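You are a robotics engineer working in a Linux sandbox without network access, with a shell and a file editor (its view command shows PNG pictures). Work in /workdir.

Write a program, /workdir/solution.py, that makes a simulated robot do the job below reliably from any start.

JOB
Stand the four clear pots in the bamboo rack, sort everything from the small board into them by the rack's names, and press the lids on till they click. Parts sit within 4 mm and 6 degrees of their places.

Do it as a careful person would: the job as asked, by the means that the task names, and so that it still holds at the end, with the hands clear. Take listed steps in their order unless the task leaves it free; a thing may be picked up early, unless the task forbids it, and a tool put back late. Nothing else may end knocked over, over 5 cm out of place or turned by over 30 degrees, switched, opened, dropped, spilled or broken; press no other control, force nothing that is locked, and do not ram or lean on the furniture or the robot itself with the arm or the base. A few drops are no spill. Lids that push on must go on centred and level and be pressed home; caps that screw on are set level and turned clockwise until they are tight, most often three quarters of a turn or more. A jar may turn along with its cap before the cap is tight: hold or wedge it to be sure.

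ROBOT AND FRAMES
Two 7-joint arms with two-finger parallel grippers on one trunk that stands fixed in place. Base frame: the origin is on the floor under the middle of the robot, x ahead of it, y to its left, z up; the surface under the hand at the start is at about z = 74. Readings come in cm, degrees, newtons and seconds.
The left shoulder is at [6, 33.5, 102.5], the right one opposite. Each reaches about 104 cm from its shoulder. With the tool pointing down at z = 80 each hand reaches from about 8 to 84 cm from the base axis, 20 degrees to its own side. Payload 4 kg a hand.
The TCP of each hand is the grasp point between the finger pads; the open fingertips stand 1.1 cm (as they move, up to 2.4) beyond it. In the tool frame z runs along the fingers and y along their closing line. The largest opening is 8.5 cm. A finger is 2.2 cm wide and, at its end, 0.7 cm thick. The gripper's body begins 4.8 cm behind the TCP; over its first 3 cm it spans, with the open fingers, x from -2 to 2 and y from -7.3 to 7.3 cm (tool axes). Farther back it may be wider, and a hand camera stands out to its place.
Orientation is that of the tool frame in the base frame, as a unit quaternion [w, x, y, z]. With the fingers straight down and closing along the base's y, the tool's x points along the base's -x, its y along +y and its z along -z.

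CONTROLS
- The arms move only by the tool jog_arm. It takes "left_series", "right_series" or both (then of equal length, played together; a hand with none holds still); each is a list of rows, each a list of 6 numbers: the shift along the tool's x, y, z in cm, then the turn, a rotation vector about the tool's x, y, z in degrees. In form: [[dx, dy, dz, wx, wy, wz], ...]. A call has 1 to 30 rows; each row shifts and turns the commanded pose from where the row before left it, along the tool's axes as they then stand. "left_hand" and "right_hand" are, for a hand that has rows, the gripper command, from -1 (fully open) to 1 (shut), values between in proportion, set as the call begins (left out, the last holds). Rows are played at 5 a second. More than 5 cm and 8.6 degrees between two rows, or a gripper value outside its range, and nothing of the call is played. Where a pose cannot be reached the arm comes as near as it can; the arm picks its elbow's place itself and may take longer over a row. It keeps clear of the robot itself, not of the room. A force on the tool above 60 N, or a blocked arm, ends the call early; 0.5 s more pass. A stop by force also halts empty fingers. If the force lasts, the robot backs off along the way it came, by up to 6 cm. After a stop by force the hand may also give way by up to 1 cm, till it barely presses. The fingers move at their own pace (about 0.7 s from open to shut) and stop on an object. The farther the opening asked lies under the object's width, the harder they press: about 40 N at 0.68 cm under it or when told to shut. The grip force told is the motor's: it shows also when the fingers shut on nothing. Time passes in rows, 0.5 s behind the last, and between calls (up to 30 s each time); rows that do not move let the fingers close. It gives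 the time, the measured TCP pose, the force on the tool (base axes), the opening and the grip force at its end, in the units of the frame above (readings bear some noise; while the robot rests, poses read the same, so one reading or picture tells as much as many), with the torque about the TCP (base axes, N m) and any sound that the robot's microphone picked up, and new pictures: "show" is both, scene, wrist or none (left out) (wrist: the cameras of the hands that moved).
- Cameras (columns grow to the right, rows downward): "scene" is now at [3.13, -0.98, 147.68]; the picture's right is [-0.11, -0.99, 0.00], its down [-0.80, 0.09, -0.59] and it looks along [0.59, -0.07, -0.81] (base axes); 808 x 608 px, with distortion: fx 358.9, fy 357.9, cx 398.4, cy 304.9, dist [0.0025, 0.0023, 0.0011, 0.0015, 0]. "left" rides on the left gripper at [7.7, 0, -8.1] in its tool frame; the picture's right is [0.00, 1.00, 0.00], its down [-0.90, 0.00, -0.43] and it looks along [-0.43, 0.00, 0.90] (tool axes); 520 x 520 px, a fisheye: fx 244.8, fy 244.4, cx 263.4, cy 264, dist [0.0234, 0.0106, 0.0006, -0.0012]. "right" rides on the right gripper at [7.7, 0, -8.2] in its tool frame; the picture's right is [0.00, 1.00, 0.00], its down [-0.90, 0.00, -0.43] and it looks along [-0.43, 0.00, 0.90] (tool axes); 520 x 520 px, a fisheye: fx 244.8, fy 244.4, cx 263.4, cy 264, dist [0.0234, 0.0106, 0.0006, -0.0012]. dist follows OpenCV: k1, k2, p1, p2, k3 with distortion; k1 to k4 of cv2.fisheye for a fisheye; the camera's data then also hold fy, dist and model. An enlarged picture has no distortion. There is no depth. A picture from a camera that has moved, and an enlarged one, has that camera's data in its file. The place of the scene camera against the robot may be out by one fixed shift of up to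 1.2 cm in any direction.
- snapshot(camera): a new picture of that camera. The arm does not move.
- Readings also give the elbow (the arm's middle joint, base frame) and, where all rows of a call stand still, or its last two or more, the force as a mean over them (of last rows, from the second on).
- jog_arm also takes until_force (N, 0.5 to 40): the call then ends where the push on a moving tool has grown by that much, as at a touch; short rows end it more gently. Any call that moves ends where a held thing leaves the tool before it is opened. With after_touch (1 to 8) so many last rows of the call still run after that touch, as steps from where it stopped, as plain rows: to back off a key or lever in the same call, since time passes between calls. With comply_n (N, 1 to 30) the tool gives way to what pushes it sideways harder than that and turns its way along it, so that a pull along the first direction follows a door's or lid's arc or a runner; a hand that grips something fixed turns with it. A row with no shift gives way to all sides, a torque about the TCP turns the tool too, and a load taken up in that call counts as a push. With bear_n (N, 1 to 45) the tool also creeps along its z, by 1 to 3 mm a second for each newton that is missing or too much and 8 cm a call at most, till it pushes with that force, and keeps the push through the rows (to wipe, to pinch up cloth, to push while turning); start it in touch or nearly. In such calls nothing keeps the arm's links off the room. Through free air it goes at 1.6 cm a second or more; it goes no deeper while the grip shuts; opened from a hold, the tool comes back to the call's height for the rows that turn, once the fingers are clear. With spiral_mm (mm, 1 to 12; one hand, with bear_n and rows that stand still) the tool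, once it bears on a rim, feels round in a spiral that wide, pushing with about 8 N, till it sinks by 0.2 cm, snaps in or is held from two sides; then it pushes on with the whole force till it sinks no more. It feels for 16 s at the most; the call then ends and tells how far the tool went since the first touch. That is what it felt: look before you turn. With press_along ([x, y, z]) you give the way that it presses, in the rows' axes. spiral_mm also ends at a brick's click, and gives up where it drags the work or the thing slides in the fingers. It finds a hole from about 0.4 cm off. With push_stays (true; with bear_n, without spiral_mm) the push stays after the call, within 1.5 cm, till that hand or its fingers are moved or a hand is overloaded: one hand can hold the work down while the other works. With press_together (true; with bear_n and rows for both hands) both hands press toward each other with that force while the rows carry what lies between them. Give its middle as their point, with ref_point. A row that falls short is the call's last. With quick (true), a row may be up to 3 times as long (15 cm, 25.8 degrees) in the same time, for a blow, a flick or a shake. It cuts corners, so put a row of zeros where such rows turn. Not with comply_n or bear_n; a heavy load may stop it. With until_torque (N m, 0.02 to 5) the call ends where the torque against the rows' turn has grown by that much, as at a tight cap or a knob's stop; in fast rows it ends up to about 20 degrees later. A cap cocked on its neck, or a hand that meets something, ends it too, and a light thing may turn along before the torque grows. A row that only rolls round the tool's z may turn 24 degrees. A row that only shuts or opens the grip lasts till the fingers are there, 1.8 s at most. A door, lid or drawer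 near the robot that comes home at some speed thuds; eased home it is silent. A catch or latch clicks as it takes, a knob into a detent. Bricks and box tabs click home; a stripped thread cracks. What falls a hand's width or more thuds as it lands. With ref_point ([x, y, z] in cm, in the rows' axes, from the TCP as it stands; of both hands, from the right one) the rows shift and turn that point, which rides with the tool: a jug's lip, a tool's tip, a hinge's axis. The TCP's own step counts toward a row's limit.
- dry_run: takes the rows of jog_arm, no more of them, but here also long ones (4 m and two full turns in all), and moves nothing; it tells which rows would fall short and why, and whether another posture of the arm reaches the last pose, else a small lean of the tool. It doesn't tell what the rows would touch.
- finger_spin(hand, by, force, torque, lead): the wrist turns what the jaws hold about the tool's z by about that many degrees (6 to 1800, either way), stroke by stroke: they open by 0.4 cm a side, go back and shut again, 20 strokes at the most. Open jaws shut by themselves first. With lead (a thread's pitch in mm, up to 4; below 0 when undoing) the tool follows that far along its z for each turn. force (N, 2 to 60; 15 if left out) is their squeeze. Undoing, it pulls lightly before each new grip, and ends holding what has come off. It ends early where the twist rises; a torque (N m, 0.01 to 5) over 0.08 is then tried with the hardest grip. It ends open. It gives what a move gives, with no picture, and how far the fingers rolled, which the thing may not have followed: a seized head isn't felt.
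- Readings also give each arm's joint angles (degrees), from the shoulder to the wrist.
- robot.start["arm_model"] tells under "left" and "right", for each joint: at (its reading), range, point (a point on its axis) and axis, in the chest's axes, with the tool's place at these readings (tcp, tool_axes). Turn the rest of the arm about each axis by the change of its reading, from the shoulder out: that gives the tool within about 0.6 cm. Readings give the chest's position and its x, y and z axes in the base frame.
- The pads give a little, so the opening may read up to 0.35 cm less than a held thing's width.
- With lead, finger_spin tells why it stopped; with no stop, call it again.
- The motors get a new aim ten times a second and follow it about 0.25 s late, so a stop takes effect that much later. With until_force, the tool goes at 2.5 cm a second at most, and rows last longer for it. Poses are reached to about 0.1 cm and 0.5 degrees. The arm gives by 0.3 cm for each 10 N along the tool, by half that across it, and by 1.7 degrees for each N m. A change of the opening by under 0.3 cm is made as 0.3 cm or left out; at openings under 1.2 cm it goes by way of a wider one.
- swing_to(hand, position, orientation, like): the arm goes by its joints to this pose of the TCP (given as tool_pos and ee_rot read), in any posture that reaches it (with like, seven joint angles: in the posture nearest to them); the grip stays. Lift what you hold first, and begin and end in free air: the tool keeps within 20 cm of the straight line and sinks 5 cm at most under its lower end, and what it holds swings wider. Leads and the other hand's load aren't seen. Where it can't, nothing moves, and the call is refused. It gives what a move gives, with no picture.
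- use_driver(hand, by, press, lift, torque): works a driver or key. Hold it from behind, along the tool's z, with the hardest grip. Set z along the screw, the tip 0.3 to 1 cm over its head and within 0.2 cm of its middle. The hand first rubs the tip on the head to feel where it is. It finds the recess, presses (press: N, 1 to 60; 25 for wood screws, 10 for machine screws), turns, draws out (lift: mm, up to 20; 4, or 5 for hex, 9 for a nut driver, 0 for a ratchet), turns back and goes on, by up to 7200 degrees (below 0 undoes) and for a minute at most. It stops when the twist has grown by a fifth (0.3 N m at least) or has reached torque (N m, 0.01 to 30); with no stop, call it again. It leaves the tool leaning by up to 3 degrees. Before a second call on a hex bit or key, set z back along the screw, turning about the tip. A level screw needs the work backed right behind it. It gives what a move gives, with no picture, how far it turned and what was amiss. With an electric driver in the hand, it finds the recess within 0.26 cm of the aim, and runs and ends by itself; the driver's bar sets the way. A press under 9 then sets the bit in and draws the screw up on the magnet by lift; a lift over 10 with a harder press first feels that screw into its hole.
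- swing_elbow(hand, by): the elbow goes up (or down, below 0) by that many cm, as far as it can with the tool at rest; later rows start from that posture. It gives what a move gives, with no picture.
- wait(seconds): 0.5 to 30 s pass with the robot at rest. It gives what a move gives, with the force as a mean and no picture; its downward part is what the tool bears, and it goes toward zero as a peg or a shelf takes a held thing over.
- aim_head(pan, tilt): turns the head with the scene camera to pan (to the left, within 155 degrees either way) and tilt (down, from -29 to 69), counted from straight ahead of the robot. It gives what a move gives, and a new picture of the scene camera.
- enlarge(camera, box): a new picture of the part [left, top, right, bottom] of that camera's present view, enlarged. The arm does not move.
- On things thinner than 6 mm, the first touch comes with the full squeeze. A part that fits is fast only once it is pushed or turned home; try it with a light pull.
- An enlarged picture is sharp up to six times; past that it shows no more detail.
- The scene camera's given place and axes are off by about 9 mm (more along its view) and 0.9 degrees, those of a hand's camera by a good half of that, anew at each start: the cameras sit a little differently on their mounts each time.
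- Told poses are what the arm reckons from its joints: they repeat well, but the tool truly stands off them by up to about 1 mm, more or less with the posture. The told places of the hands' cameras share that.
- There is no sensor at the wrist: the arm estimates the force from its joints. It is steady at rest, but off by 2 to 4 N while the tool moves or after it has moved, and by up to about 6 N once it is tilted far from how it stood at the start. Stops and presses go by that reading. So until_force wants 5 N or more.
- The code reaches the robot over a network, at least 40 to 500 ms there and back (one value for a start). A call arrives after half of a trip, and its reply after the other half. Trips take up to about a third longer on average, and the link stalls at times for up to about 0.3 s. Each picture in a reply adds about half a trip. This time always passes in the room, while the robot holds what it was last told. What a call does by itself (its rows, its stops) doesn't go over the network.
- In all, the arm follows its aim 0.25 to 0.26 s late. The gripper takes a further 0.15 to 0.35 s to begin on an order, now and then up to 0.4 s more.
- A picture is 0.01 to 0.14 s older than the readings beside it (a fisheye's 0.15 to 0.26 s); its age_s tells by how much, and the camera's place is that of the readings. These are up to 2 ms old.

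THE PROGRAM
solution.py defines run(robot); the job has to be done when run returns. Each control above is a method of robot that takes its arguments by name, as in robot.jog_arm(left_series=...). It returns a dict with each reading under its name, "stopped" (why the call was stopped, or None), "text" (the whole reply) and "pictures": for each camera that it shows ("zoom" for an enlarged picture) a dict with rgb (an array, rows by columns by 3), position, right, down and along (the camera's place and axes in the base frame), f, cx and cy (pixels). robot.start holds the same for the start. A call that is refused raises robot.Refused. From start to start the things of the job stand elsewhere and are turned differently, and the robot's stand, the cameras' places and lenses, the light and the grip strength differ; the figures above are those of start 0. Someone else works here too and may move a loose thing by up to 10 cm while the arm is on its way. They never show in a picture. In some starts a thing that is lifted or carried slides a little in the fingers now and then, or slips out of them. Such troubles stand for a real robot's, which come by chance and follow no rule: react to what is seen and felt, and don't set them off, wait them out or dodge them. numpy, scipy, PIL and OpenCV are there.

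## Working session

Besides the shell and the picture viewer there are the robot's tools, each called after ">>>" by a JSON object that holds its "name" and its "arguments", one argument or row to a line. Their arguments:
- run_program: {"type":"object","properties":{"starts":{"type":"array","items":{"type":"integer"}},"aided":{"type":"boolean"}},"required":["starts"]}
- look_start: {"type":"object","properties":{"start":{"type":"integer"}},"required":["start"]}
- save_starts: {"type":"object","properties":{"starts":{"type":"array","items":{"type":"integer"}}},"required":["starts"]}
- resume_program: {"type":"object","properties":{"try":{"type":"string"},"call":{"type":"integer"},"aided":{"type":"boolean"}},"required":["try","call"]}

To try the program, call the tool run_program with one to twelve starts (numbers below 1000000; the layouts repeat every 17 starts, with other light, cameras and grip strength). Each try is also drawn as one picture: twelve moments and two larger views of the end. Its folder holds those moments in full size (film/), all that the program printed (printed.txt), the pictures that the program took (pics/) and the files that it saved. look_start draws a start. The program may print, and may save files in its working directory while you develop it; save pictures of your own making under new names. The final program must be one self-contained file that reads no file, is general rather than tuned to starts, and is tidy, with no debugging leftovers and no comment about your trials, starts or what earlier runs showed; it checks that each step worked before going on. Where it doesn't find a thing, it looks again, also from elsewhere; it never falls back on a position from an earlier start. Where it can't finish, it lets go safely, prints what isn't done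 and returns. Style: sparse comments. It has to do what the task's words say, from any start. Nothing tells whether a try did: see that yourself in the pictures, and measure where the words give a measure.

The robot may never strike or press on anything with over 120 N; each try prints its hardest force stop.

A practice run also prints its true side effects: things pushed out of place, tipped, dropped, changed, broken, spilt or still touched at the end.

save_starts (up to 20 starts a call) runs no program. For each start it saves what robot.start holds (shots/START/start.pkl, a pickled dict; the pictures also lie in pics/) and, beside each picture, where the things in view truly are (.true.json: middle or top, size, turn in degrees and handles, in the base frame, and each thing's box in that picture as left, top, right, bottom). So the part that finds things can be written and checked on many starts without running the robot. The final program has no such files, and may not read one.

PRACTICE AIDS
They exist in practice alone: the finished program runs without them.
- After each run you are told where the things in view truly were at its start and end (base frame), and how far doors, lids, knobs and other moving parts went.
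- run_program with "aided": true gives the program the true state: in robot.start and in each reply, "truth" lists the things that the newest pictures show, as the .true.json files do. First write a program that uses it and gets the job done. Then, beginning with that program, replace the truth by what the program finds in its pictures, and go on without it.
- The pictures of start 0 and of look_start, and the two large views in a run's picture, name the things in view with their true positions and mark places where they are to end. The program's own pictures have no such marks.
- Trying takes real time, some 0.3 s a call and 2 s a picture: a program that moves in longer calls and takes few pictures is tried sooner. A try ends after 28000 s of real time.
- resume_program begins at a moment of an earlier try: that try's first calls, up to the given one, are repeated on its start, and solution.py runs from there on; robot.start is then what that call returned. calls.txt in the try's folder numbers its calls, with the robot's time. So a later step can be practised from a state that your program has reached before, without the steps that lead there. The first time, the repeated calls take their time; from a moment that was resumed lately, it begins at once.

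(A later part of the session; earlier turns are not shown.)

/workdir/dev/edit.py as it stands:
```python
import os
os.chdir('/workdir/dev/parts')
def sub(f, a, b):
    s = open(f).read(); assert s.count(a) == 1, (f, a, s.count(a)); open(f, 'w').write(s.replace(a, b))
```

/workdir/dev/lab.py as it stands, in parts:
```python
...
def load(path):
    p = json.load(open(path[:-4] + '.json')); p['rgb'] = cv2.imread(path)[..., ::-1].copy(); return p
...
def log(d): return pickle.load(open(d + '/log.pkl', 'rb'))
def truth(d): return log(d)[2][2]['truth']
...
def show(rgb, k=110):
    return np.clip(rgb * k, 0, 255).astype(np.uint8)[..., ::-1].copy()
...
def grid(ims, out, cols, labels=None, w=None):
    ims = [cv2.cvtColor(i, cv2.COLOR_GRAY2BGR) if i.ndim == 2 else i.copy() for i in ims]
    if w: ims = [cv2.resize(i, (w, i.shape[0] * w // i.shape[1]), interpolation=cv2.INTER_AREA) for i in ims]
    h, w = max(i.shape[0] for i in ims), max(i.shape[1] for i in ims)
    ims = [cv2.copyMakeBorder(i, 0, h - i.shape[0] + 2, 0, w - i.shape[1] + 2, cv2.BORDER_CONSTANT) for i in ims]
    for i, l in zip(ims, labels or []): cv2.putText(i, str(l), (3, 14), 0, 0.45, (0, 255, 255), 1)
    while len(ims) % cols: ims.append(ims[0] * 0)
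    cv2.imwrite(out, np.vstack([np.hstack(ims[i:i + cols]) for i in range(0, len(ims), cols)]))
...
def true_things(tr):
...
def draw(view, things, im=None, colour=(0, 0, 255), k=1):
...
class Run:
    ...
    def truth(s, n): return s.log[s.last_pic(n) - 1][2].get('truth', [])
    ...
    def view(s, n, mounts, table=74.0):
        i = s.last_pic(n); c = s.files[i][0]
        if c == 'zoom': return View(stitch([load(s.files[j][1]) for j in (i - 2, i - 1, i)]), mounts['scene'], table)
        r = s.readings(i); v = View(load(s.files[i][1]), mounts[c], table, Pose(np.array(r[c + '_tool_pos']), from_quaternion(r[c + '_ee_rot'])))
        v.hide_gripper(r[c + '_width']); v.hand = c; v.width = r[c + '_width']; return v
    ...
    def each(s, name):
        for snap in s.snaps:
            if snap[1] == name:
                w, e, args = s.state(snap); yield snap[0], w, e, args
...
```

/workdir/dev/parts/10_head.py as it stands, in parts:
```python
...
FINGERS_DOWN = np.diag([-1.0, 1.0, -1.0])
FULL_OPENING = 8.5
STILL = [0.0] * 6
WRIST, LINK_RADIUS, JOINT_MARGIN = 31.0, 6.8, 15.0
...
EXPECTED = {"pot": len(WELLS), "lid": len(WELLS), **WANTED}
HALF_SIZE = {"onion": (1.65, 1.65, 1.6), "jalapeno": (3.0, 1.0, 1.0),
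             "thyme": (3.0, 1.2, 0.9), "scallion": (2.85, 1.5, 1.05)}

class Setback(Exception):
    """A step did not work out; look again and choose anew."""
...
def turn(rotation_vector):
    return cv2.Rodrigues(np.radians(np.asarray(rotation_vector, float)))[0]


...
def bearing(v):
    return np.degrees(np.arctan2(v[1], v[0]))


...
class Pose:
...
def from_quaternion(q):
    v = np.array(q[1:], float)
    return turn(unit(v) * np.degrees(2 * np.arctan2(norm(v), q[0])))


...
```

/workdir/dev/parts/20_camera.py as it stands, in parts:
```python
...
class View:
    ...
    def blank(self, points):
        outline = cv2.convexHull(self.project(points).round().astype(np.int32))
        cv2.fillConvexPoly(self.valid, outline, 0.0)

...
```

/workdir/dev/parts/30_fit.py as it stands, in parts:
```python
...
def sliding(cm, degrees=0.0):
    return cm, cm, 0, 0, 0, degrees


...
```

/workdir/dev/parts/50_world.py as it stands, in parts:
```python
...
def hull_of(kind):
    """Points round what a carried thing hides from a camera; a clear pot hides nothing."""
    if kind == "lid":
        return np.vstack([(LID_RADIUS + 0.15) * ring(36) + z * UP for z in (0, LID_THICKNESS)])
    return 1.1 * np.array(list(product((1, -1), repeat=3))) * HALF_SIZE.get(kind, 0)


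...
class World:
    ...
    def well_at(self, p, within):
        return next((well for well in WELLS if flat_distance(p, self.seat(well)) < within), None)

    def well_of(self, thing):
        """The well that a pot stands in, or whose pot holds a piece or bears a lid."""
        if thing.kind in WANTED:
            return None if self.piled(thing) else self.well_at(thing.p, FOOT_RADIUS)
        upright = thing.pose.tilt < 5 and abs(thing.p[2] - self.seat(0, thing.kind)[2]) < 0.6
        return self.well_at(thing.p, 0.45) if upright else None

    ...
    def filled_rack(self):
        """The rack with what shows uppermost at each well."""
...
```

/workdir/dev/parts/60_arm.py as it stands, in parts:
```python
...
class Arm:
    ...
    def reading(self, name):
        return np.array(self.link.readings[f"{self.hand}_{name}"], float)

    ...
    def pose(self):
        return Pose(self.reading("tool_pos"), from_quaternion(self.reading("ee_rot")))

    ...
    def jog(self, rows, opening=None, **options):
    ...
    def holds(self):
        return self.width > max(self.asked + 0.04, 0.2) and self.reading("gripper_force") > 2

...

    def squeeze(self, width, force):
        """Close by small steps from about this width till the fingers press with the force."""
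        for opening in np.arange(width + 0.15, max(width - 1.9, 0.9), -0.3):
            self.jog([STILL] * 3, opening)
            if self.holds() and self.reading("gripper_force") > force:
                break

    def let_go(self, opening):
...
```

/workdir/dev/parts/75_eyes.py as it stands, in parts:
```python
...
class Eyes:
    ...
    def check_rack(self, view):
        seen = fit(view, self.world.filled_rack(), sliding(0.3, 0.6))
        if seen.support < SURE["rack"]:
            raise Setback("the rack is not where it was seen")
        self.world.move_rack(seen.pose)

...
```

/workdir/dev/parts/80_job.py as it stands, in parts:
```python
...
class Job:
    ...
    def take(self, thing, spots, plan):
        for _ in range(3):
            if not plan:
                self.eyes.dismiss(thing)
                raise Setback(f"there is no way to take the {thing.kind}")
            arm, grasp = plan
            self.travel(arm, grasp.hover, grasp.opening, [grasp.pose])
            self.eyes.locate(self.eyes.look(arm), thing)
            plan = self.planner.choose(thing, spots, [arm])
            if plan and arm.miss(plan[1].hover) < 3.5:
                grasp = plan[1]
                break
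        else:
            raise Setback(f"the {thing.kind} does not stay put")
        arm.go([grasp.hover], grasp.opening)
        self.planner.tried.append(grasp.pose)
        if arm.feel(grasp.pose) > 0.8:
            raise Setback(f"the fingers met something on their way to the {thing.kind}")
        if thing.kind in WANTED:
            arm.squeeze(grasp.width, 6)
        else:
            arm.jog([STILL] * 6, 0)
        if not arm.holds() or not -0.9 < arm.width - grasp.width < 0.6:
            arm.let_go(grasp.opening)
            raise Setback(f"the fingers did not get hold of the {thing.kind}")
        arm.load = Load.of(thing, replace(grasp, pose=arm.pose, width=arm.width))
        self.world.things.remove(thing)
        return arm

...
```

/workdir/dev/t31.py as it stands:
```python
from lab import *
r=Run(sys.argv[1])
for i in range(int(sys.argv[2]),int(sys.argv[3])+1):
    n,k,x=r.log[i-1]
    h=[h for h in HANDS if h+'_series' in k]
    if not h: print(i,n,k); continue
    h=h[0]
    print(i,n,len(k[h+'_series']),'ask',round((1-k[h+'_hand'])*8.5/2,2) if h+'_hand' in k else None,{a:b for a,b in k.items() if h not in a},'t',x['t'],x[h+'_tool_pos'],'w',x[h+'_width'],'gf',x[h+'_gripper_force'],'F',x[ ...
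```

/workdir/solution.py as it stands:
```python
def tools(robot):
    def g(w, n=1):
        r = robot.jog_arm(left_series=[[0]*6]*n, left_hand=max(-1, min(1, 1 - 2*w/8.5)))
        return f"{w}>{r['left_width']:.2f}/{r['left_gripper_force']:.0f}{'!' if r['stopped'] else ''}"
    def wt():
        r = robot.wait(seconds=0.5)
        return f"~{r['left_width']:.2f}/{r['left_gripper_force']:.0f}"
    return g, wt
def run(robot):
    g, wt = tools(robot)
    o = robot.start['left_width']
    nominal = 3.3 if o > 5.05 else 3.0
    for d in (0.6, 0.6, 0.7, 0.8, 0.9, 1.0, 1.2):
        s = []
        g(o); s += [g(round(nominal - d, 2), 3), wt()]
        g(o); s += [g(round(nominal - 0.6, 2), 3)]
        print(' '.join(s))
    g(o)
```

>>> {"name": "resume_program", "arguments": {
  "try": "019_start27",
  "call": 208
}}

```text
start 27: the program ran to its end; ended at 553 s after 36 calls; force stops 0; side effects: prep chili1 broken; picture: runs/025_start27/film.png
truly, at the start (base frame, cm): bamboo prep rack middle [66.6, -7.8, 75.0], turned -98.0 degrees; prep pot middle [49.4, 10.5, 76.7], turned -95.0 degrees; prep pot middle [47.4, -1.6, 76.7], turned -82.0 degrees; prep pot middle [49.7, -14.1, 76.7], turned -84.0 degrees; prep pot middle [47.6, -27.7, 76.7], turned -91.0 degrees; small peeled onion middle [67.8, 43.8, 75.7], turned -146.0 degrees; small peeled onion middle [62.0, 16.1, 75.6], turned -5.0 degrees; small peeled onion middle [52.9, 40.9, 75.6], turned 134.0 degrees; small jalapeno middle [70.5, 40.1, 75.0], turned 32.0 degrees; small jalapeno middle [55.2, 33.0, 76.4], turned 171.0 degrees; thyme bunch middle [42.6, 38.4, 75.0], turned -178.0 degrees; scallion bunch middle [53.4, 24.2, 76.4], turned -36.0 degrees; prep pot lid middle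 [46.0, -40.7, 75.6], turned 53.0 degrees; prep pot lid middle [62.0, -37.5, 75.6], turned -15.0 degrees; prep pot lid middle [84.8, -39.6, 75.6], turned -32.0 degrees; prep pot lid middle [75.1, 25.6, 75.6], turned -120.0 degrees
truly, at the end (base frame, cm): bamboo prep rack middle [66.7, -7.7, 75.0], turned -98.0 degrees; prep pot middle [70.1, 7.3, 77.3], turned -87.0 degrees; prep pot middle [68.7, -2.8, 77.3], turned -103.0 degrees; prep pot middle [67.2, -13.0, 77.3], turned -114.0 degrees; prep pot middle [65.6, -23.0, 77.3], turned -102.0 degrees; small peeled onion middle [70.6, 9.6, 76.7], turned 154.0 degrees; small peeled onion middle [71.6, 5.7, 76.6], turned 72.0 degrees; small peeled onion middle [68.5, 7.1, 76.7], turned -145.0 degrees; small jalapeno middle [66.9, -3.3, 75.8], turned 67.0 degrees; small jalapeno middle [70.1, -3.1, 76.0], turned -168.0 degrees; thyme bunch middle [67.1, -13.1, 76.0], turned 97.0 degrees; scallion bunch middle [53.4, 24.2, 76.4], turned -36.0 degrees; prep pot lid middle [46.0, -40.7, 75.6], turned 53.0 degrees; prep pot lid middle [62.0, -37.5, 75.6], turned -15.0 degrees; prep pot lid middle [84.8, -39.6, 75.6], turned -32.0 degrees; prep pot lid middle [75.1, 25.6, 75.6], turned -120.0 degrees
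2.4>2.40/0 ~2.40/0 2.4>2.40/0
2.4>2.40/0 ~2.40/0 2.4>2.40/0
2.3>2.32/0 ~2.32/0 2.4>2.40/0
2.2>2.21/0 ~2.21/0 2.4>2.40/0
2.1>2.11/0 ~2.11/0 2.4>2.40/0
2.0>2.00/0 ~2.00/0 2.4>2.40/0
1.8>1.79/0 ~1.79/0 2.4>2.40/0
```

>>> {"name": "resume_program", "arguments": {
  "try": "019_start27",
  "call": 99
}}

```text
start 27: the program ran to its end; ended at 261 s after 36 calls; force stops 0; side effects: prep onion1 broken; picture: runs/026_start27/film.png
truly, at the start (base frame, cm): bamboo prep rack middle [66.6, -7.8, 75.0], turned -98.0 degrees; prep pot middle [49.4, 10.5, 76.7], turned -95.0 degrees; prep pot middle [47.4, -1.6, 76.7], turned -82.0 degrees; prep pot middle [49.7, -14.1, 76.7], turned -84.0 degrees; prep pot middle [47.6, -27.7, 76.7], turned -91.0 degrees; small peeled onion middle [67.8, 43.8, 75.7], turned -146.0 degrees; small peeled onion middle [62.0, 16.1, 75.6], turned -5.0 degrees; small peeled onion middle [52.9, 40.9, 75.6], turned 134.0 degrees; small jalapeno middle [70.5, 40.1, 75.0], turned 32.0 degrees; small jalapeno middle [55.2, 33.0, 76.4], turned 171.0 degrees; thyme bunch middle [42.6, 38.4, 75.0], turned -178.0 degrees; scallion bunch middle [53.4, 24.2, 76.4], turned -36.0 degrees; prep pot lid middle [46.0, -40.7, 75.6], turned 53.0 degrees; prep pot lid middle [62.0, -37.5, 75.6], turned -15.0 degrees; prep pot lid middle [84.8, -39.6, 75.6], turned -32.0 degrees; prep pot lid middle [75.1, 25.6, 75.6], turned -120.0 degrees
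truly, at the end (base frame, cm): bamboo prep rack middle [66.6, -7.7, 75.0], turned -98.0 degrees; prep pot middle [70.0, 7.1, 77.3], turned -84.0 degrees; prep pot middle [68.6, -2.8, 77.3], turned -102.0 degrees; prep pot middle [67.1, -13.0, 77.3], turned -114.0 degrees; prep pot middle [65.6, -23.0, 77.3], turned -102.0 degrees; small peeled onion middle [67.8, 43.8, 75.7], turned -146.0 degrees; small peeled onion middle [62.0, 16.1, 75.6], turned -5.0 degrees; small peeled onion middle [52.9, 40.9, 75.6], turned 134.0 degrees; small jalapeno middle [70.5, 40.1, 75.0], turned 32.0 degrees; small jalapeno middle [55.2, 33.0, 76.4], turned 171.0 degrees; thyme bunch middle [42.6, 38.4, 75.0], turned -178.0 degrees; scallion bunch middle [53.4, 24.2, 76.4], turned -36.0 degrees; prep pot lid middle [46.0, -40.7, 75.6], turned 53.0 degrees; prep pot lid middle [62.0, -37.5, 75.6], turned -15.0 degrees; prep pot lid middle [84.8, -39.6, 75.6], turned -32.0 degrees; prep pot lid middle [75.1, 25.6, 75.6], turned -120.0 degrees
2.7>3.12/12 ~3.12/12 2.7>3.12/12
2.7>3.12/12 ~3.12/12 2.7>3.12/12
2.6>3.04/15 ~3.04/15 2.7>3.12/12
2.5>3.01/20 ~3.01/19 2.7>3.12/12
2.4>3.04/22 ~3.04/22 2.7>3.07/12
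2.3>3.01/24 ~3.01/24 2.7>3.07/11
2.1>2.85/23 ~2.85/24 2.7>2.96/7
```

```bash
cd /workdir/dev; python t31.py 019_start27 207 209 | cut -c1-120; grep -n "scallion" ../runs/019_start27/notes.txt | grep choose | cut -c1-140; sed -i 's/left_/right_/g' ../solution.py
```

```text
207 jog_arm 2 ask 4.9 {} t 497.8 [52.24, 23.94, 84.84] w 4.88 gf 0.0 F [-1.3, -0.2, 1.6] None 
208 jog_arm 15 ask None {'until_force': 6.0} t 501.5 [54.08, 24.29, 78.11] w 4.88 gf 0.1 F [-1.0, 1.3, 2.5] None 
209 jog_arm 3 ask 3.15 {} t 503.2 [54.07, 24.29, 78.11] w 3.2 gf 0.0 F [-1.0, 1.2, 2.5] None 
117:[203] choose (scallion@[53.67 24.24 76.42]yaw10, ..) -> (right, <c3.1 [53.53 24.22 78.11]y10r-0p-15 o4.9>) 
119:[206] choose (scallion@[54.23 24.29 76.42]yaw10, .., (right)) -> (right, <c3.2 [54.09 24.26 78.11]y10r-0p-15 o4.9>) 
```

>>> {"name": "resume_program", "arguments": {
  "try": "019_start27",
  "call": 208
}}

```text
start 27: the program ran to its end; ended at 559 s after 36 calls; force stops 0; side effects: prep chili1 broken; prep scallions broken; picture: runs/027_start27/film.png
truly, at the start (base frame, cm): bamboo prep rack middle [66.6, -7.8, 75.0], turned -98.0 degrees; prep pot middle [49.4, 10.5, 76.7], turned -95.0 degrees; prep pot middle [47.4, -1.6, 76.7], turned -82.0 degrees; prep pot middle [49.7, -14.1, 76.7], turned -84.0 degrees; prep pot middle [47.6, -27.7, 76.7], turned -91.0 degrees; small peeled onion middle [67.8, 43.8, 75.7], turned -146.0 degrees; small peeled onion middle [62.0, 16.1, 75.6], turned -5.0 degrees; small peeled onion middle [52.9, 40.9, 75.6], turned 134.0 degrees; small jalapeno middle [70.5, 40.1, 75.0], turned 32.0 degrees; small jalapeno middle [55.2, 33.0, 76.4], turned 171.0 degrees; thyme bunch middle [42.6, 38.4, 75.0], turned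 -178.0 degrees; scallion bunch middle [53.4, 24.2, 76.4], turned -36.0 degrees; prep pot lid middle [46.0, -40.7, 75.6], turned 53.0 degrees; prep pot lid middle [62.0, -37.5, 75.6], turned -15.0 degrees; prep pot lid middle [84.8, -39.6, 75.6], turned -32.0 degrees; prep pot lid middle [75.1, 25.6, 75.6], turned -120.0 degrees
truly, at the end (base frame, cm): bamboo prep rack middle [66.7, -7.7, 75.0], turned -98.0 degrees; prep pot middle [70.1, 7.3, 77.3], turned -87.0 degrees; prep pot middle [68.7, -2.8, 77.3], turned -103.0 degrees; prep pot middle [67.2, -13.0, 77.3], turned -114.0 degrees; prep pot middle [65.6, -23.0, 77.3], turned -102.0 degrees; small peeled onion middle [70.6, 9.6, 76.7], turned 154.0 degrees; small peeled onion middle [71.6, 5.7, 76.6], turned 72.0 degrees; small peeled onion middle [68.5, 7.1, 76.7], turned -145.0 degrees; small jalapeno middle [66.9, -3.3, 75.8], turned 67.0 degrees; small jalapeno middle [70.1, -3.1, 76.0], turned -168.0 degrees; thyme bunch middle [67.1, -13.1, 76.0], turned 97.0 degrees; scallion bunch middle [53.4, 24.2, 76.4], turned -35.0 degrees; prep pot lid middle [46.0, -40.7, 75.6], turned 53.0 degrees; prep pot lid middle [62.0, -37.5, 75.6], turned -15.0 degrees; prep pot lid middle [84.8, -39.6, 75.6], turned -32.0 degrees; prep pot lid middle [75.1, 25.6, 75.6], turned -120.0 degrees
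2.4>2.72/10 ~2.72/11 2.4>2.72/11
2.4>2.72/12 ~2.72/13 2.4>2.72/12
2.3>2.69/14 ~2.69/14 2.4>2.72/11
2.2>2.69/17 ~2.69/18 2.4>2.72/11
2.1>2.64/21 ~2.64/20 2.4>2.69/11
2.0>2.56/22 ~2.56/22 2.4>2.64/8
1.8>2.48/26 ~2.48/25 2.4>2.56/6
```

```bash
cd /workdir/dev; python - <<'EOF'
from edit import *
sub('60_arm.py', '''    def squeeze(self, width, force):
        """Close by small steps from about this width till the fingers press with the force."""
        for opening in np.arange(width + 0.15, max(width - 1.9, 0.9), -0.3):
            self.jog([STILL] * 3, opening)
            if self.holds() and self.reading("gripper_force") > force:
                break
''', '''    def squeeze(self, width):
        """Grip gently. An opening only just under the width would be forced, so ask for clearly less."""
        for opening in width - GENTLE_GRIP - 0.4 * np.arange(2):
            self.jog([STILL] * 4, opening)
            if self.width > opening + 0.15 and self.reading("gripper_force") > 5:
                break
''')
sub('80_job.py', 'arm.squeeze(grasp.width, 6)', 'arm.squeeze(grasp.width)')
sub('10_head.py', 'FULL_OPENING = 8.5\n', 'FULL_OPENING, GENTLE_GRIP = 8.5, 0.55\n')
sub('10_head.py', '"jalapeno": (3.0, 1.0, 1.0)', '"jalapeno": (3.1, 1.05, 1.0)')
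sub('10_head.py', '"scallion": (2.85, 1.5, 1.05)', '"scallion": (3.0, 1.5, 1.05)')
EOF
sed -i "s/pc=\[re.search(r'-> (\\\\S+)',l).group(1) for/pc=[(re.search(r'-> (\\\\S+)',l) or 'xx')[1] for/" sumr.py; python sumr.py '019_start3*'
cd ..; for r in 19 24 33; do echo == $r; grep -n -B4 -A2 "SETBACK" runs/019_start$r/notes.txt | cut -c1-330 | head -12; done; echo == 27;  grep -n -B8 -A7 "lid does not sit" runs/019_start27/notes.txt | cut -c1-260
```

```text
== 019s30 294 calls
  onions ['r1.9/45/z76.6', 'r2.1/-70/z76.6', 'r2.2/152/z76.6']
  presses 20! 20 32! 20 32! 20! | lid 0.32 0.40 0.42 0.41 | pot 0.63 0.60 0.57 0.64 | pieces -0.02 0.84 1.01 0.02 x 0.01 0.06 -0.08
   [160] STOPPED stopped in row 1 (left hand): the held thing left the tool; the commanded pose is now the measured one
== 019s31 278 calls
  onions ['r2.3/-41/z76.6', 'r1.9/65/z76.6', 'r1.7/-152/z76.7']
  presses 20! 20 32! 20 32! 20 32! | lid 0.38 0.43 0.42 0.40 | pot 0.44 0.54 0.57 0.56 | pieces 0.02 1.08 0.02 0.01 0.19 -0.01 -0.05
== 019s32 285 calls
  onions ['r1.6/154/z76.6', 'r2.3/44/z76.6', 'r2.2/-55/z76.6']
  presses 20 32! 20! 20 32! 20! | lid 0.27 0.42 0.39 0.39 | pot 0.58 0.56 0.61 0.63 | pieces -0.05 -0.05 1.06 -0.00 -0.01 -0.02 -0.04
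== 019s33 306 calls
  onions ['r2.0/149/z76.6', 'r1.9/-63/z76.6', 'r2.3/53/z76.6']
  presses 20 32! 20 32! 20! 20! | lid 0.26 0.35 0.37 0.42 | pot 0.48 0.38 0.55 0.53 | pieces -0.06 -0.10 0.51 -0.02 0.06 -0.00 -0.01
   [164] do (jalapeno, 1) SETBACK the fingers did not get hold of the jalapeno
== 19
44-[85] locate (pot@[ 59.29 -34.27  80.06]tilt2) ->  pot@[ 59.25 -34.27  79.76]tilt0 err[-0.05  0.03] z77.3 t0
45-[85] do (pot, 3) ->  
46-[90] survey () -> view table 73.86 rack@[ 58.03 -19.12  75.86]yaw-90 err[-0.07 -0.12] z75.0 t0; pot@[59.25 -3.73 79.76]tilt0 err[ 0.05 -0.03] z77.3 t0; pot@[ 59.31 -13.87  79.76]tilt0 err[ 0.01 -0.07] z77.3 t0; pot@[ 59.3  -24.21  79.76]tilt0 err[-0.   -0.01] z77.3 t0; pot@[ 59.34 -34.33  79.76]tilt0 err[ 0.04 -0.03] z77.3 t0
47-[90] choose (onion@[72.84 10.04 75.46]yaw-0, ..) -> (left, <c0.8 [72.78 10.71 76.9 ]y60r-15p-0 o4.4>) 
48:[92] locate (onion@[72.84 10.04 75.46]yaw-0) SETBACK the onion is not where it was seen
49:[92] do (onion, 0) SETBACK the onion is not where it was seen
50-[99] survey () -> view table 73.86 rack@[ 58.03 -19.12  75.86]yaw-90 err[-0.07 -0.12] z75.0 t0; pot@[59.26 -3.73 79.76]tilt0 err[ 0.06 -0.03] z77.3 t0; pot@[ 59.31 -13.87  79.76]tilt0 err[ 0.01 -0.07] z77.3 t0; pot@[ 59.3  -24.21  79.76]tilt0 err[-0.   -0.01] z77.3 t0; pot@[ 59.34 -34.33  79.76]tilt0 err[ 0.04 -0.03] z77.3 t0
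51-[99] choose (onion@[70.66 17.45 75.46]yaw-0, ..) -> (left, <c0.5 [70.76 17.55 77.04]y45r0p-15 o5.2>) 
== 24
108-[187] choose (scallion@[49.82 38.89 75.17]yaw-70, .., (left)) -> (left, <c0.0 [49.82 38.89 76.69]y110 o4.9>) 
109-[189] feel ([49.82 38.89 76.69]y110) -> 0.03 at [49.84 38.96 76.72]y110 w4.88 gf0 F[0.2 1.6 2.5] 
110-[192] squeeze (3.00, 6) ->  at [49.84 38.95 76.74]y110 w2.72 gf7 F[0.  1.4 3.1] 
111-[194] carry (left, ..) -> [ 57.52 -26.01  78.97]y135r0p15 at [ 57.7  -25.99  84.53]y135r0p15 w2.72 gf7 F[-0.1  2.4 -0.6]  j[51. 68. 10. 29. -9. 68. -2.]
112:[195] find_seat (3, load(scallion [0.05 0.   1.57])) SETBACK the rack is not where it was seen
113-[197] carry (left, ..) -> [ 57.52 -26.01  78.97]y135r0p15 at [ 57.56 -26.02  84.74]y135r-0p15 w2.72 gf8 F[ 0.3  1.7 -0.6]  j[51. 68. 10. 28. -8. 69. -2.]
114-[198] find_seat (3, load(scallion [0.05 0.   1.57])) -> [ 57.48 -26.17  80.02] rack err[-0.04 -0.09] z75.0 t0 pot err[-0.12 -0.07] z77.3 t0
== 33
86-[156] locate (jalapeno@[61.8  33.24 74.99]yaw-170) ->  jalapeno@[62.08 33.17 74.99]yaw-175 err[-0.12  0.27] z75.0 t0
87-[156] choose (jalapeno@[62.08 33.17 74.99]yaw-175, .., (left)) -> (left, <c0.1 [62.08 33.17 76.58]y-175 o3.9>) 
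88-[158] feel ([62.08 33.17 76.58]y-175) -> -0.05 at [62.08 33.17 76.53]y-175 w3.98 gf0 F[0.4 0.8 0.3] 
89-[163] squeeze (2.00, 6) ->  at [62.08 33.17 76.55]y-175 w0.94 gf0 F[0.  0.7 0. ] 
90:[164] do (jalapeno, 1) SETBACK the fingers did not get hold of the jalapeno
91-[171] survey () -> view table 73.99 rack@[ 62.94 -16.87  75.99]yaw-90 err[-0.16  0.03] z75.0 t0; pot@[64.28 -1.37 79.89]tilt0 err[0.18 0.03] z77.3 t0; pot@[ 64.27 -11.71  79.89]tilt0 err[-0.03  0.09] z77.3 t0; pot@[ 64.2  -21.92  79.89]tilt0 err[-0.    0.18] z77.3 t0; pot@[ 64.06 -32.08  79.89]tilt0 err[-0.04  0.12] z77.3 t0;
92-[171] choose (jalapeno@[69.37 30.34 74.99]yaw-155, ..) -> (left, <c0.7 [69.37 30.34 76.58]y25 o3.9>) 
== 27
165-[279] carry (right, [[ 65.45 -23.29  80.02   0.  ]]) -> [ 65.48 -23.28  82.96]y-100 at [ 65.55 -23.33  86.62]y-100 w2.43 gf41 F[ 1.1  0.4 -0.3]  j[ 20.  50.  22.  65. -18.  68.  82.]
166-[280] check_grip (load(lid [-0.01  0.    2.94])) ->  lid@[ 65.49 -23.43  83.58]tilt0 err[-0.01 -0.03] z84.7 t0
167-[280] find_seat (3, load(lid [-0.1  -0.03  3.04])) -> [ 65.72 -23.07  80.02] rack err[-0.14 -0.29] z75.0 t0 pot err[-0.08 -0.07] z77.3 t0
168-[282] check_grip (load(lid [-0.1  -0.03  3.04])) ->  lid@[ 65.66 -23.1   83.66]tilt0 err[-0.04 -0.1 ] z84.8 t0
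169-[282] find_seat (3, load(lid [-0.09 -0.03  3.  ])) -> [ 65.71 -23.07  80.02] rack err[-0.16 -0.25] z75.0 t0 pot err[-0.09 -0.07] z77.3 t0
170-[284] feel ([ 65.78 -23.    82.62]y-100) -> 0.42 at [ 65.84 -22.95  83.04]y-100 w2.43 gf40 F[-1.   1.3  5.8] 
171-[285] HEARD snap
172-[289] locate (lid@[ 65.76 -23.01  79.92]tilt0) ->  lid@[ 65.75 -22.94  80.02]tilt0 err[-0.05 -0.04] z81.1 t0
173:[289] do (lid, 3) SETBACK the lid does not sit in its place
174-[296] survey () -> view table 73.97 rack@[66.73 -7.81 75.97]yaw-98 err[-0.07 -0.01] z75.0 t0; pot@[70.17  7.11 79.87]tilt0 err[-0.13  0.01] z77.3 t0; pot@[68.75 -2.81 79.87]tilt0 err[-0.05  0.09] z77.3 t0; pot@[ 67.31 -12.99  79.87]tilt0 err[0.01 0.01] z77
175-[300] survey () -> view table 73.97 rack@[66.73 -7.81 75.97]yaw-98 err[-0.07 -0.01] z75.0 t0; pot@[70.17  7.1  79.87]tilt0 err[-0.13  0.  ] z77.3 t0; pot@[68.75 -2.81 79.87]tilt0 err[-0.05  0.09] z77.3 t0; pot@[ 67.31 -12.99  79.87]tilt0 err[0.01 0.01] z77
```

```bash
cd /workdir/dev; cat > t33.py <<'EOF'
from lab import *
ims=[]
for pat,name,N in (('019_start24','find_seat',195),('019_start24','find_seat',198),('019_start27','find_seat',280),('019_start27','locate',289)):
    r=Run(pat)
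    for n,w,e,a in r.each(name):
        if n!=N: continue
        v=r.view(n,e.mounts,w.table)
        if name=='find_seat':
            k,p,R=a[1]; v.blank(v.tool@Pose(p,R)@hull_of(k))
        T=[u for u in true_things(r.truth(n)) if u.kind=='rack'][0]
        f=fit(v,w.filled_rack(),sliding(0.3,0.6))
        print(pat,n,'before',w.rack.p-T.p,bearing(w.rack.pose.R[:,0]),'after',f.pose.p-T.p,bearing(f.pose.R[:,0]),round(f.support,2),round(f.shown,2),f.spread,[ (t.kind,t.p) for t in w.filled_rack().parts])
        im=cv2.resize(show(v.rgb*(0.6+0.4*v.valid[...,None])),None,fx=1.5,fy=1.5,interpolation=cv2.INTER_CUBIC)
        ims.append(draw(v,[replace(w.filled_rack(),pose=f.pose)],im,k=1.5)[60:660,60:720])
grid(ims,'m0.png',2)
EOF
python t33.py
```

```text
019_start24 195 before [-0.04 -0.    0.12] -91.6067574485207 after [-0.   -0.11  0.12] -92.06547780998683 0.38 0.14 [0.06 0.02 0.   0.   0.   0.23] [('pot', array([-15.41,   1.35,   3.9 ])), ('pot', array([-5.25,  1.22,  3.9 ])), ('pot', array([4.99, 0.98, 3.9 ])), ('pot', array([15.24,  1.04,  3.9 ]))]
019_start24 198 before [-0.04 -0.    0.12] -91.6067574485207 after [-0.04 -0.09  0.12] -92.03917252747773 0.41 0.14 [0.06 0.02 0.   0.   0.   0.22] [('pot', array([-15.41,   1.35,   3.9 ])), ('pot', array([-5.25,  1.22,  3.9 ])), ('pot', array([4.99, 0.98, 3.9 ])), ('pot', array([15.24,  1.04,  3.9 ]))]
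019_start27 280 before [-0.14 -0.2  -0.03] -98.63099524496087 after [-0.14 -0.29 -0.03] -98.39724511416155 0.64 0.35 [0.02 0.02 0.   0.   0.   0.15] [('lid', array([-15.29,   1.3 ,   4.05])), ('lid', array([-5.29,  1.22,  4.05])), ('lid', array([4.86, 1.36, 4.05])), ('pot', array([15.23,  1.28,  3.9 ]))]
019_start27 289 before [-0.12 -0.2  -0.03] -98.61914144813917 after [-0.12 -0.2  -0.03] -98.62496842746488 0.72 0.56 [0.01 0.01 0.   0.   0.   0.08] [('lid', array([-15.29,   1.3 ,   4.05])), ('lid', array([-5.29,  1.22,  4.05])), ('lid', array([4.86, 1.36, 4.05])), ('lid', array([14.97,  1.34,  3.95]))]
```

View /workdir/dev/m0.png

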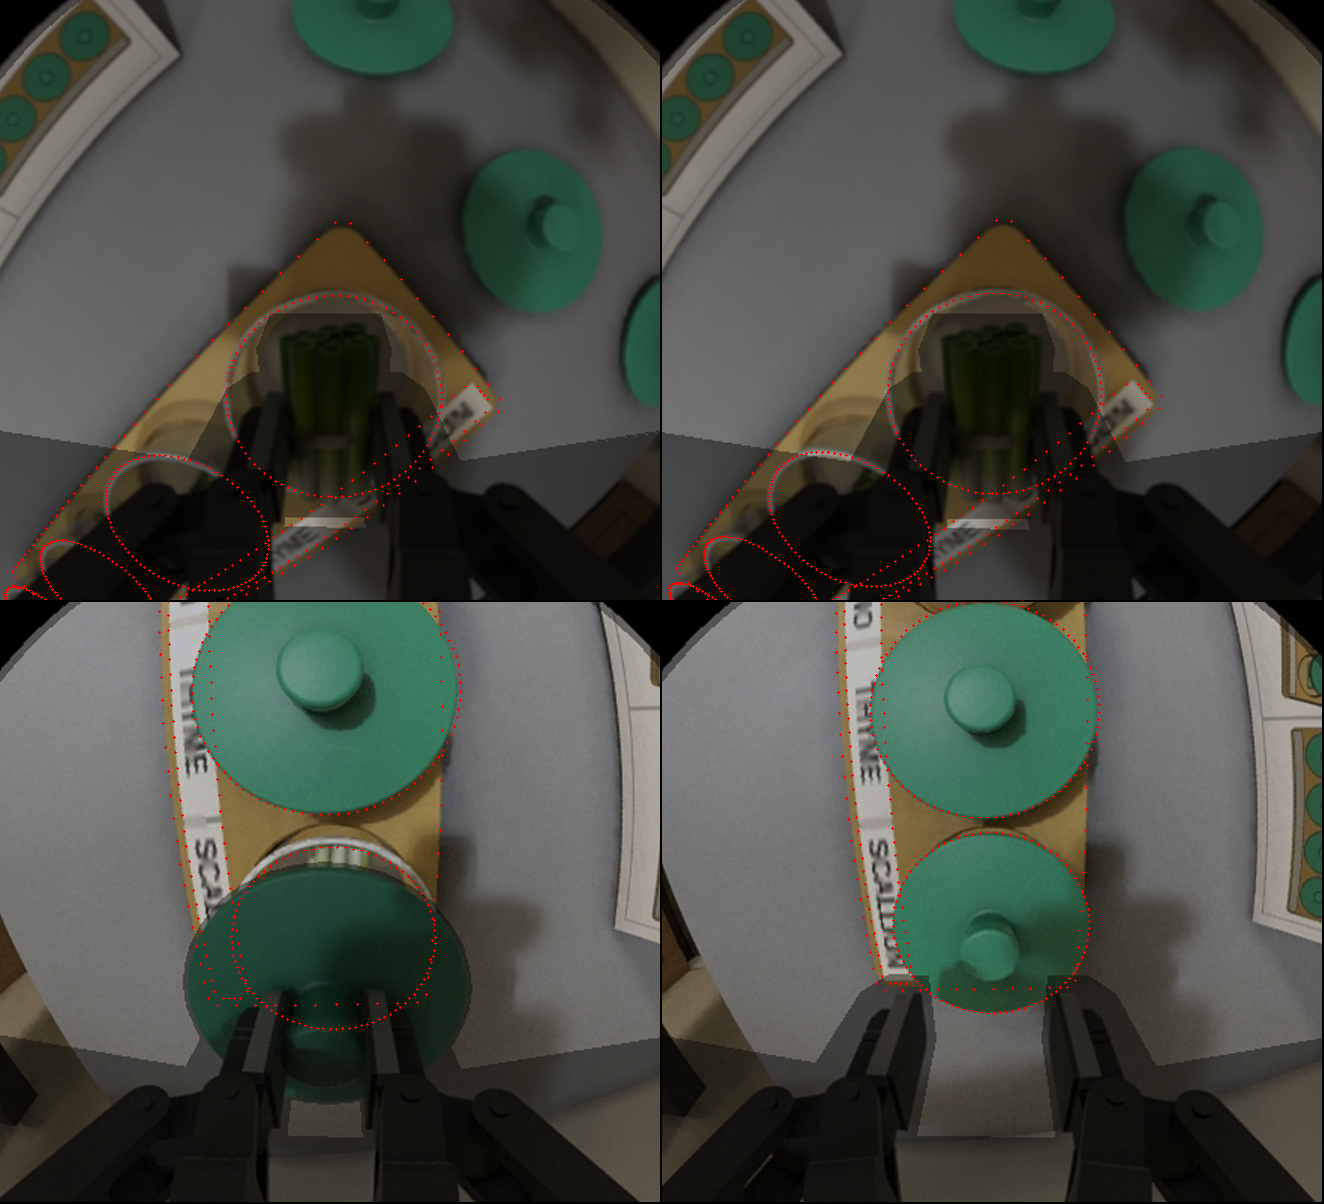

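```bash
cd /workdir/dev; python - <<'EOF'
from edit import *
sub('75_eyes.py', '''        if seen.support < SURE["rack"]:
            raise Setback("the rack is not where it was seen")''', '''        if seen.support < SURE["rack"] * min(1, 4 * seen.shown):
            raise Setback("the rack is not where it was seen")''')
sub('50_world.py', 'return self.well_at(thing.p, 0.45) if upright else None', 'return self.well_at(thing.p, 0.6) if upright else None')
EOF
cat > t34.py <<'EOF'
# things that moved while no hand held them
from lab import *
for d in sorted(glob.glob('/workdir/runs/0[1-9]*')):
    if not os.path.exists(d+'/notes.txt') or (len(sys.argv)>1 and not any(os.path.basename(d).startswith(p) for p in sys.argv[1:])): continue
    L=pickle.load(open(d+'/log.pkl','rb'))
    first=None; seen=[]; out=[]; held=False
    for i,(n,k,x) in enumerate(L):
        if not x or not x.get('pictures') or 'truth' not in x: continue
        T=[t for t in x['truth'] if 'pizza' not in t['name']]
        if i<8:
            seen+= [(t['name'],np.array(t['centre'])) for t in T]; continue
        rack=[t for t in T if 'rack' in t['name']]
        for t in T:
            c=np.array(t['centre'])
            ds=[norm(c-p) for nm,p in seen if nm==t['name']]
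            if ds and min(ds)>1.5 and t['foot_top_z'][0]<75.5 and not (abs(t['foot_top_z'][0]-74.6)<0.15 and 'pot' in t['name']) and not (abs(t['foot_top_z'][0]-75)<0.25):
                out.append(f"{i+1}:{t['name']} {min(ds):.1f} foot{t['foot_top_z'][0]}")
            seen.append((t['name'],c))
    print(os.path.basename(d),out)
EOF
python t34.py
```

```text
015_start17 ['35:prep pot 3.1 foot74.0', '123:small peeled onion 6.6 foot73.9', '152:small peeled onion 2.9 foot74.0', '182:small jalapeno 3.3 foot73.0', '200:thyme bunch 22.1 foot74.0', '229:scallion bunch 6.5 foot72.8', '250:small peeled onion 1.5 foot73.9', '296:bamboo prep rack 5.3 foot74.0', '296:small peeled onion 3.0 foot73.9', '296:small jalapeno 5.5 foot72.9', '296:scallion bunch 5.4 foot72.8', '311:prep pot lid 20.3 foot74.0', '327:prep pot 2.5 foot74.0', '327:small peeled onion 13.3 foot73.5', '327:small peeled onion 3.3 foot73.3', '354:small peeled onion 3.2 foot74.4', '407:prep pot lid 6.3 foot74.0', '431:prep pot lid 6.1 foot74.0']
015_start18 ['70:prep pot 2.6 foot74.0', '203:small peeled onion 17.6 foot74.0', '261:small jalapeno 5.2 foot73.7']
015_start28 ['378:prep pot 18.3 foot75.4']
015_start29 ['116:small peeled onion 22.6 foot74.0', '173:small jalapeno 3.3 foot72.9']
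017_start17 ['106:small peeled onion 6.5 foot73.9', '165:small jalapeno 6.8 foot72.9', '181:small jalapeno 3.1 foot73.2']
017_start18 ['106:small peeled onion 6.4 foot74.4', '166:small jalapeno 7.6 foot73.1', '184:small jalapeno 2.7 foot73.6', '245:small jalapeno 2.4 foot73.2']
017_start20 ['123:small peeled onion 4.6 foot74.4', '189:thyme bunch 10.1 foot74.0', '253:small peeled onion 2.8 foot73.9']
018_start17 ['105:small peeled onion 6.5 foot74.0', '130:small peeled onion 6.7 foot74.0', '145:small peeled onion 3.3 foot74.1', '176:small jalapeno 2.3 foot72.7', '192:thyme bunch 21.9 foot74.0']
018_start18 ['106:small peeled onion 6.4 foot74.7', '151:small jalapeno 6.8 foot74.5']
018_start20 ['152:small jalapeno 7.1 foot75.4', '184:small jalapeno 3.0 foot72.8']
018_start21 ['169:small jalapeno 3.4 foot72.3', '201:scallion bunch 6.9 foot73.2', '215:scallion bunch 6.4 foot72.8']
018_start22 ['147:small peeled onion 3.0 foot74.0', '162:small jalapeno 6.6 foot73.0']
018_start28 ['150:small jalapeno 11.6 foot71.7', '180:small jalapeno 6.4 foot72.7', '197:small jalapeno 2.1 foot74.2']
019_start19 ['92:small peeled onion 7.7 foot74.0', '115:small peeled onion 6.4 foot74.6', '147:small peeled onion 3.2 foot74.1', '178:small jalapeno 2.3 foot72.8']
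019_start23 ['122:small peeled onion 3.6 foot74.1', '182:thyme bunch 33.8 foot74.0', '195:thyme bunch 6.4 foot72.9']
019_start24 ['138:small peeled onion 3.2 foot74.3', '153:small jalapeno 6.3 foot74.4']
019_start25 ['137:small peeled onion 3.1 foot74.1', '167:small jalapeno 3.0 foot72.3']
019_start26 ['104:small peeled onion 6.2 foot73.9', '134:small peeled onion 4.0 foot74.5', '149:small jalapeno 6.8 foot73.0']
019_start27 ['110:small peeled onion 6.5 foot74.1', '125:small peeled onion 4.0 foot74.1', '186:small jalapeno 3.1 foot73.0', '203:thyme bunch 7.0 foot72.9']
019_start29 ['125:small peeled onion 3.3 foot74.1', '140:small peeled onion 4.0 foot74.0', '170:small jalapeno 3.1 foot72.7', '185:thyme bunch 26.0 foot74.0']
019_start30 ['153:small jalapeno 6.7 foot73.0', '190:thyme bunch 14.8 foot74.0', '203:thyme bunch 6.3 foot72.9']
019_start31 ['122:small peeled onion 3.0 foot74.7', '167:small jalapeno 2.9 foot72.3', '201:scallion bunch 6.5 foot72.8']
019_start32 ['167:small jalapeno 2.1 foot74.5', '198:scallion bunch 31.1 foot74.0']
019_start33 ['153:small jalapeno 6.4 foot74.0', '168:small jalapeno 8.1 foot74.0', '187:small jalapeno 2.9 foot72.7', '203:thyme bunch 26.7 foot74.0', '216:thyme bunch 6.4 foot72.9']
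```

```bash
cd /workdir; grep -n "^\[\(28[0-9]\|29[0-9]\|3[0-9]\|2[0-9]\)\]" runs/015_start17/notes.txt | cut -c1-250; cd dev; python t31.py 015_start17 284 296 | cut -c1-220; grep "^\[\(6[0-9]\|7[0-2]\)\]" ../runs/015_start18/notes.txt | cut -c1-200
```

```text
2:[28] learn_cameras () ->  {'scene': array([-0.48,  0.53, -0.72,  0.88, -0.41, -0.18]), 'left': array([ 0.3 , -0.04, -1.09,  0.42,  0.32, -0.35]), 'right': array([-0.24, -0.4 , -0.36, -0.46,  0.57,  0.03])}
3:[32] survey () -> view table 74.01 rack@[ 60.74 -12.91  76.01]yaw-80 err[-0.16 -0.01] z75.0 t0; pot@[ 39.89 -31.72  79.31]tilt0 err[-0.11 -0.12] z76.7 t0; pot@[ 42.84 -19.62  79.31]tilt0 err[-0.16 -0.02] z76.7 t0; pot@[44.3  -7.82 79.31]tilt0 err[-
4:[32] choose (pot@[41.79  6.39 79.31]tilt0, [[59.21  2.36 79.91  0.  ]]) -> (right, <c0.0 [38.75  3.35 79.01]y-45 o2.3>) 
5:[35] locate (pot@[41.79  6.39 79.31]tilt0) SETBACK the pot is not where it was seen
6:[35] do (pot, 0) SETBACK the pot is not where it was seen
160:[281] locate (lid@[63.9  -9.   77.35]tilt7) SETBACK the lid is not where it was seen
161:[281] do (lid, 1) SETBACK the lid is not where it was seen
162:[288] survey () -> view table 74.01 rack@[ 60.82 -13.    76.01]yaw-80 err[-0.18 -0.1 ] z75.0 t0; pot@[59.23  2.22 79.91]tilt0 err[-0.47 -0.08] z77.3 t0; pot@[60.89 -7.72 79.91]tilt0 err[-0.41  0.08] z77.3 t0; pot@[ 62.79 -17.98  79.91]tilt0 err[-
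163:[288] choose (lid@[ 61.88 -44.42  74.61]tilt0, [[61.03 -7.79 80.06  0.  ]]) -> (right, <c0.1 [ 61.88 -44.42  77.57]y-60 o4.5>) 
164:[290] locate (lid@[ 61.88 -44.42  74.61]tilt0) ->  lid@[ 61.75 -44.34  74.61]tilt0 err[-0.15 -0.04] z75.6 t0
165:[290] choose (lid@[ 61.75 -44.34  74.61]tilt0, [[61.03 -7.79 80.06  0.  ]], (right)) -> (right, <c0.1 [ 61.75 -44.34  77.57]y-60 o4.5>) 
166:[292] feel ([ 61.75 -44.34  77.57]y-60) -> -0.09 at [ 61.73 -44.38  77.48]y-60 w4.56 gf0 F[ 0.3 -1.2  1.6] 
167:[295] carry (right, [[61.03 -7.79 80.06  0.  ]]) -> [61.03 -7.82 82.96]y-80 at [60.94 -7.81 86.52]y-80 w2.39 gf36 F[ 0.2 -1.   1. ]  j[ 38.  50.  28.  66. -23.  69.  90.]
168:[296] check_grip (load(lid [0.01 0.   2.9 ])) ->  lid@[60.89 -7.81 83.5 ]tilt1 err[-0.11 -0.11] z84.6 t0
169:[296] find_seat (1, load(lid [ 0.   -0.06  3.02])) -> [62.01 -8.1  80.06] rack err[ 0.82 -5.78] z75.0 t0 pot err[-0.99  4.4 ] z77.3 t0
170:[298] check_grip (load(lid [ 0.   -0.06  3.02])) ->  lid@[61.96 -8.14 83.68]tilt0 err[-0.14 -0.14] z84.8 t0
171:[298] find_seat (1, load(lid [-0.06 -0.09  3.02])) -> [61.96 -7.89 80.06] rack err[ 0.77 -5.58] z75.0 t0 pot err[-1.04  4.61] z77.3 t0
284 jog_arm 12 ask None {} t 654.6 [54.11, -33.96, 113.01] w 4.56 gf 0.0 F [-0.2, -0.5, -1.4] None 
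285 aim_head {'pan': 0, 'tilt': 50}
286 enlarge {'camera': 'scene', 'box': [163, 239, 366, 437]}
287 enlarge {'camera': 'scene', 'box': [328, 239, 511, 437]}
288 enlarge {'camera': 'scene', 'box': [456, 239, 677, 438]}
289 jog_arm 10 ask 4.5 {} t 662.5 [61.88, -44.46, 84.59] w 4.56 gf 0.0 F [0.3, -1.0, 1.6] None 
290 snapshot {'camera': 'right'}
291 jog_arm 2 ask 4.5 {} t 664.6 [61.78, -44.36, 84.6] w 4.56 gf 0.1 F [-0.3, 0.1, 0.8] None 
292 jog_arm 16 ask None {'until_force': 6.0} t 668.6 [61.73, -44.38, 77.48] w 4.56 gf 0.1 F [0.3, -1.2, 1.6] None 
293 jog_arm 6 ask 0.0 {} t 671.0 [61.74, -44.38, 77.51] w 2.39 gf 35.8 F [0.3, -1.1, 1.5] None 
294 jog_arm 3 ask None {} t 672.4 [61.7, -44.41, 80.93] w 2.39 gf 36.2 F [1.1, -1.4, -0.4] None 
295 jog_arm 20 ask None {} t 677.2 [60.94, -7.81, 86.52] w 2.39 gf 35.7 F [0.2, -1.0, 1.0] None 
296 snapshot {'camera': 'right'}
[60] check_grip (load(pot [ 0.15  4.17 -0.04])) ->  pot@[66.59 -0.61 82.8 ]tilt2 err[-0.11  0.19] z80.1 t3
[60] find_seat (1, load(pot [ 0.12  4.18 -0.04])) -> [66.6  -0.6  80.06] rack err[-0.04  0.11] z75.0 t0 pot err[-0.1  0.2] z80.1 t3
[61] do (pot, 1) SETBACK the pot does not line up
[63] carry (right, ..) -> [44.12 -3.23 79.5 ]y-75r1p-0 at [44.19 -3.24 82.73]y-75 w0.51 gf32 F[-0.4  0.2 -0.1]  j[ 53.  39.  23.  98. -19.  47.  84.]
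[64] feel ([44.12 -3.23 79.2 ]y-75r1p-0) -> 0.13 at [44.14 -3.14 79.33]y-75r2p-0 w0.51 gf32 F[-1.1 -0.3  2.2] 
```

```bash
cd /workdir/dev; python - <<'EOF'
from lab import *
r=Run('015_start17')
x=r.log[293][2]; P=Pose(np.array(x['right_tool_pos']),from_quaternion(x['right_ee_rot']))
for row in r.log[294][1]['right_series']:
    P=P@Pose(np.array(row[:3]),turn(row[3:])); print(P.p.round(1),end=' ')
print()
for n in (288,290,296,298):
    print(n,[(t['name'][-8:],t['centre'],t['yaw'],t['tilt']) for t in r.truth(n) if 'rack' in t['name'] or 'pot' in t['name']])
for i,(n,k,x) in enumerate(r.log):
    if x and x.get('pictures') and i>296:
        t=[t for t in x.get('truth',[]) if 'rack' in t['name']]
        if t and i%5==0: print(i+1,t[0]['centre'],t[0]['yaw'],end='; ')
EOF
```

```text
[ 61.5 -44.4  82.4] [ 61.4 -44.4  83.8] [ 61.2 -44.4  85.2] [ 61.  -44.4  86.6] [ 61.  -44.4  86.6] [ 61.  -41.6  86.6] [ 61.  -38.8  86.6] [ 61.  -35.9  86.6] [ 61.  -33.1  86.6] [ 61.  -30.3  86.6] [ 61.  -27.5  86.6] [ 61.  -24.7  86.6] [ 61.  -21.9  86.6] [ 61.  -19.1  86.6] [ 61.  -16.3  86.6] [ 61.  -13.4  86.6] [ 61.  -10.6  86.6] [61.  -7.8 86.6] [61.  -7.8 86.6] [61.  -7.8 86.6] 
288 [('rep rack', [61.0, -12.9, 75.0], -81.0, 0), ('prep pot', [59.7, 2.3, 77.3], -112.0, 0), ('prep pot', [61.3, -7.8, 77.3], 176.0, 0), ('prep pot', [62.9, -17.9, 77.3], 92.0, 0), ('prep pot', [64.6, -27.9, 77.3], -48.0, 0), (' pot lid', [61.4, -8.4, 81.4], -127.0, 7), (' pot lid', [61.9, -44.3, 75.6], 74.0, 0), (' pot lid', [76.1, -45.3, 75.6], 167.0, 0), (' pot lid', [59.7, 2.3, 81.1], -172.0, 0)]
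290 [('rep rack', [61.0, -12.9, 75.0], -81.0, 0), ('prep pot', [59.7, 2.3, 77.3], -112.0, 0), ('prep pot', [61.3, -7.8, 77.3], 176.0, 0), ('prep pot', [62.9, -17.9, 77.3], 92.0, 0), ('prep pot', [64.6, -27.9, 77.3], -48.0, 0), (' pot lid', [61.4, -8.4, 81.4], -127.0, 7), (' pot lid', [61.9, -44.3, 75.6], 74.0, 0), (' pot lid', [76.1, -45.3, 75.6], 167.0, 0), (' pot lid', [59.7, 2.3, 81.1], -172.0, 0)]
296 [('rep rack', [61.1, -7.6, 75.0], -81.0, 0), ('prep pot', [59.8, 7.7, 77.3], -112.0, 0), ('prep pot', [61.3, -2.2, 77.3], 173.0, 0), ('prep pot', [63.0, -12.5, 77.3], 92.0, 0), ('prep pot', [64.7, -22.6, 77.3], -48.0, 0), (' pot lid', [61.3, -2.7, 81.4], -131.0, 7), (' pot lid', [61.0, -7.7, 84.6], 54.0, 0), (' pot lid', [76.1, -45.3, 75.6], 167.0, 0), (' pot lid', [59.8, 7.7, 81.1], -172.0, 0)]
298 [('rep rack', [61.1, -7.6, 75.0], -81.0, 0), ('prep pot', [59.8, 7.7, 77.3], -112.0, 0), ('prep pot', [61.4, -2.2, 77.3], 175.0, 0), ('prep pot', [63.0, -12.5, 77.3], 92.0, 0), ('prep pot', [64.7, -22.6, 77.3], -48.0, 0), (' pot lid', [61.5, -2.8, 81.4], -129.0, 7), (' pot lid', [62.1, -8.0, 84.8], 54.0, 0), (' pot lid', [76.1, -45.3, 75.6], 167.0, 0), (' pot lid', [59.8, 7.7, 81.1], -172.0, 0)]
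311 [61.1, -7.5, 75.0] -81.0; 316 [61.1, -7.5, 75.0] -81.0; 341 [61.1, -7.5, 75.0] -81.0; 356 [61.1, -7.5, 75.0] -81.0; 376 [61.2, -7.5, 75.0] -80.0; 381 [61.2, -7.5, 75.0] -80.0; 386 [61.2, -7.5, 75.0] -80.0; 396 [61.2, -7.5, 75.0] -80.0; 416 [61.2, -7.5, 75.0] -80.0; 421 [61.2, -7.5, 75.0] -80.0; 431 [61.2, -7.5, 75.0] -80.0; 436 [61.2, -7.5, 75.0] -80.0; 446 [61.2, -7.5, 75.0] -80.0; 456 [61.2, -7.5, 75.0] -80.0; 466 [61.2, -7.5, 75.0] -80.0; 
```

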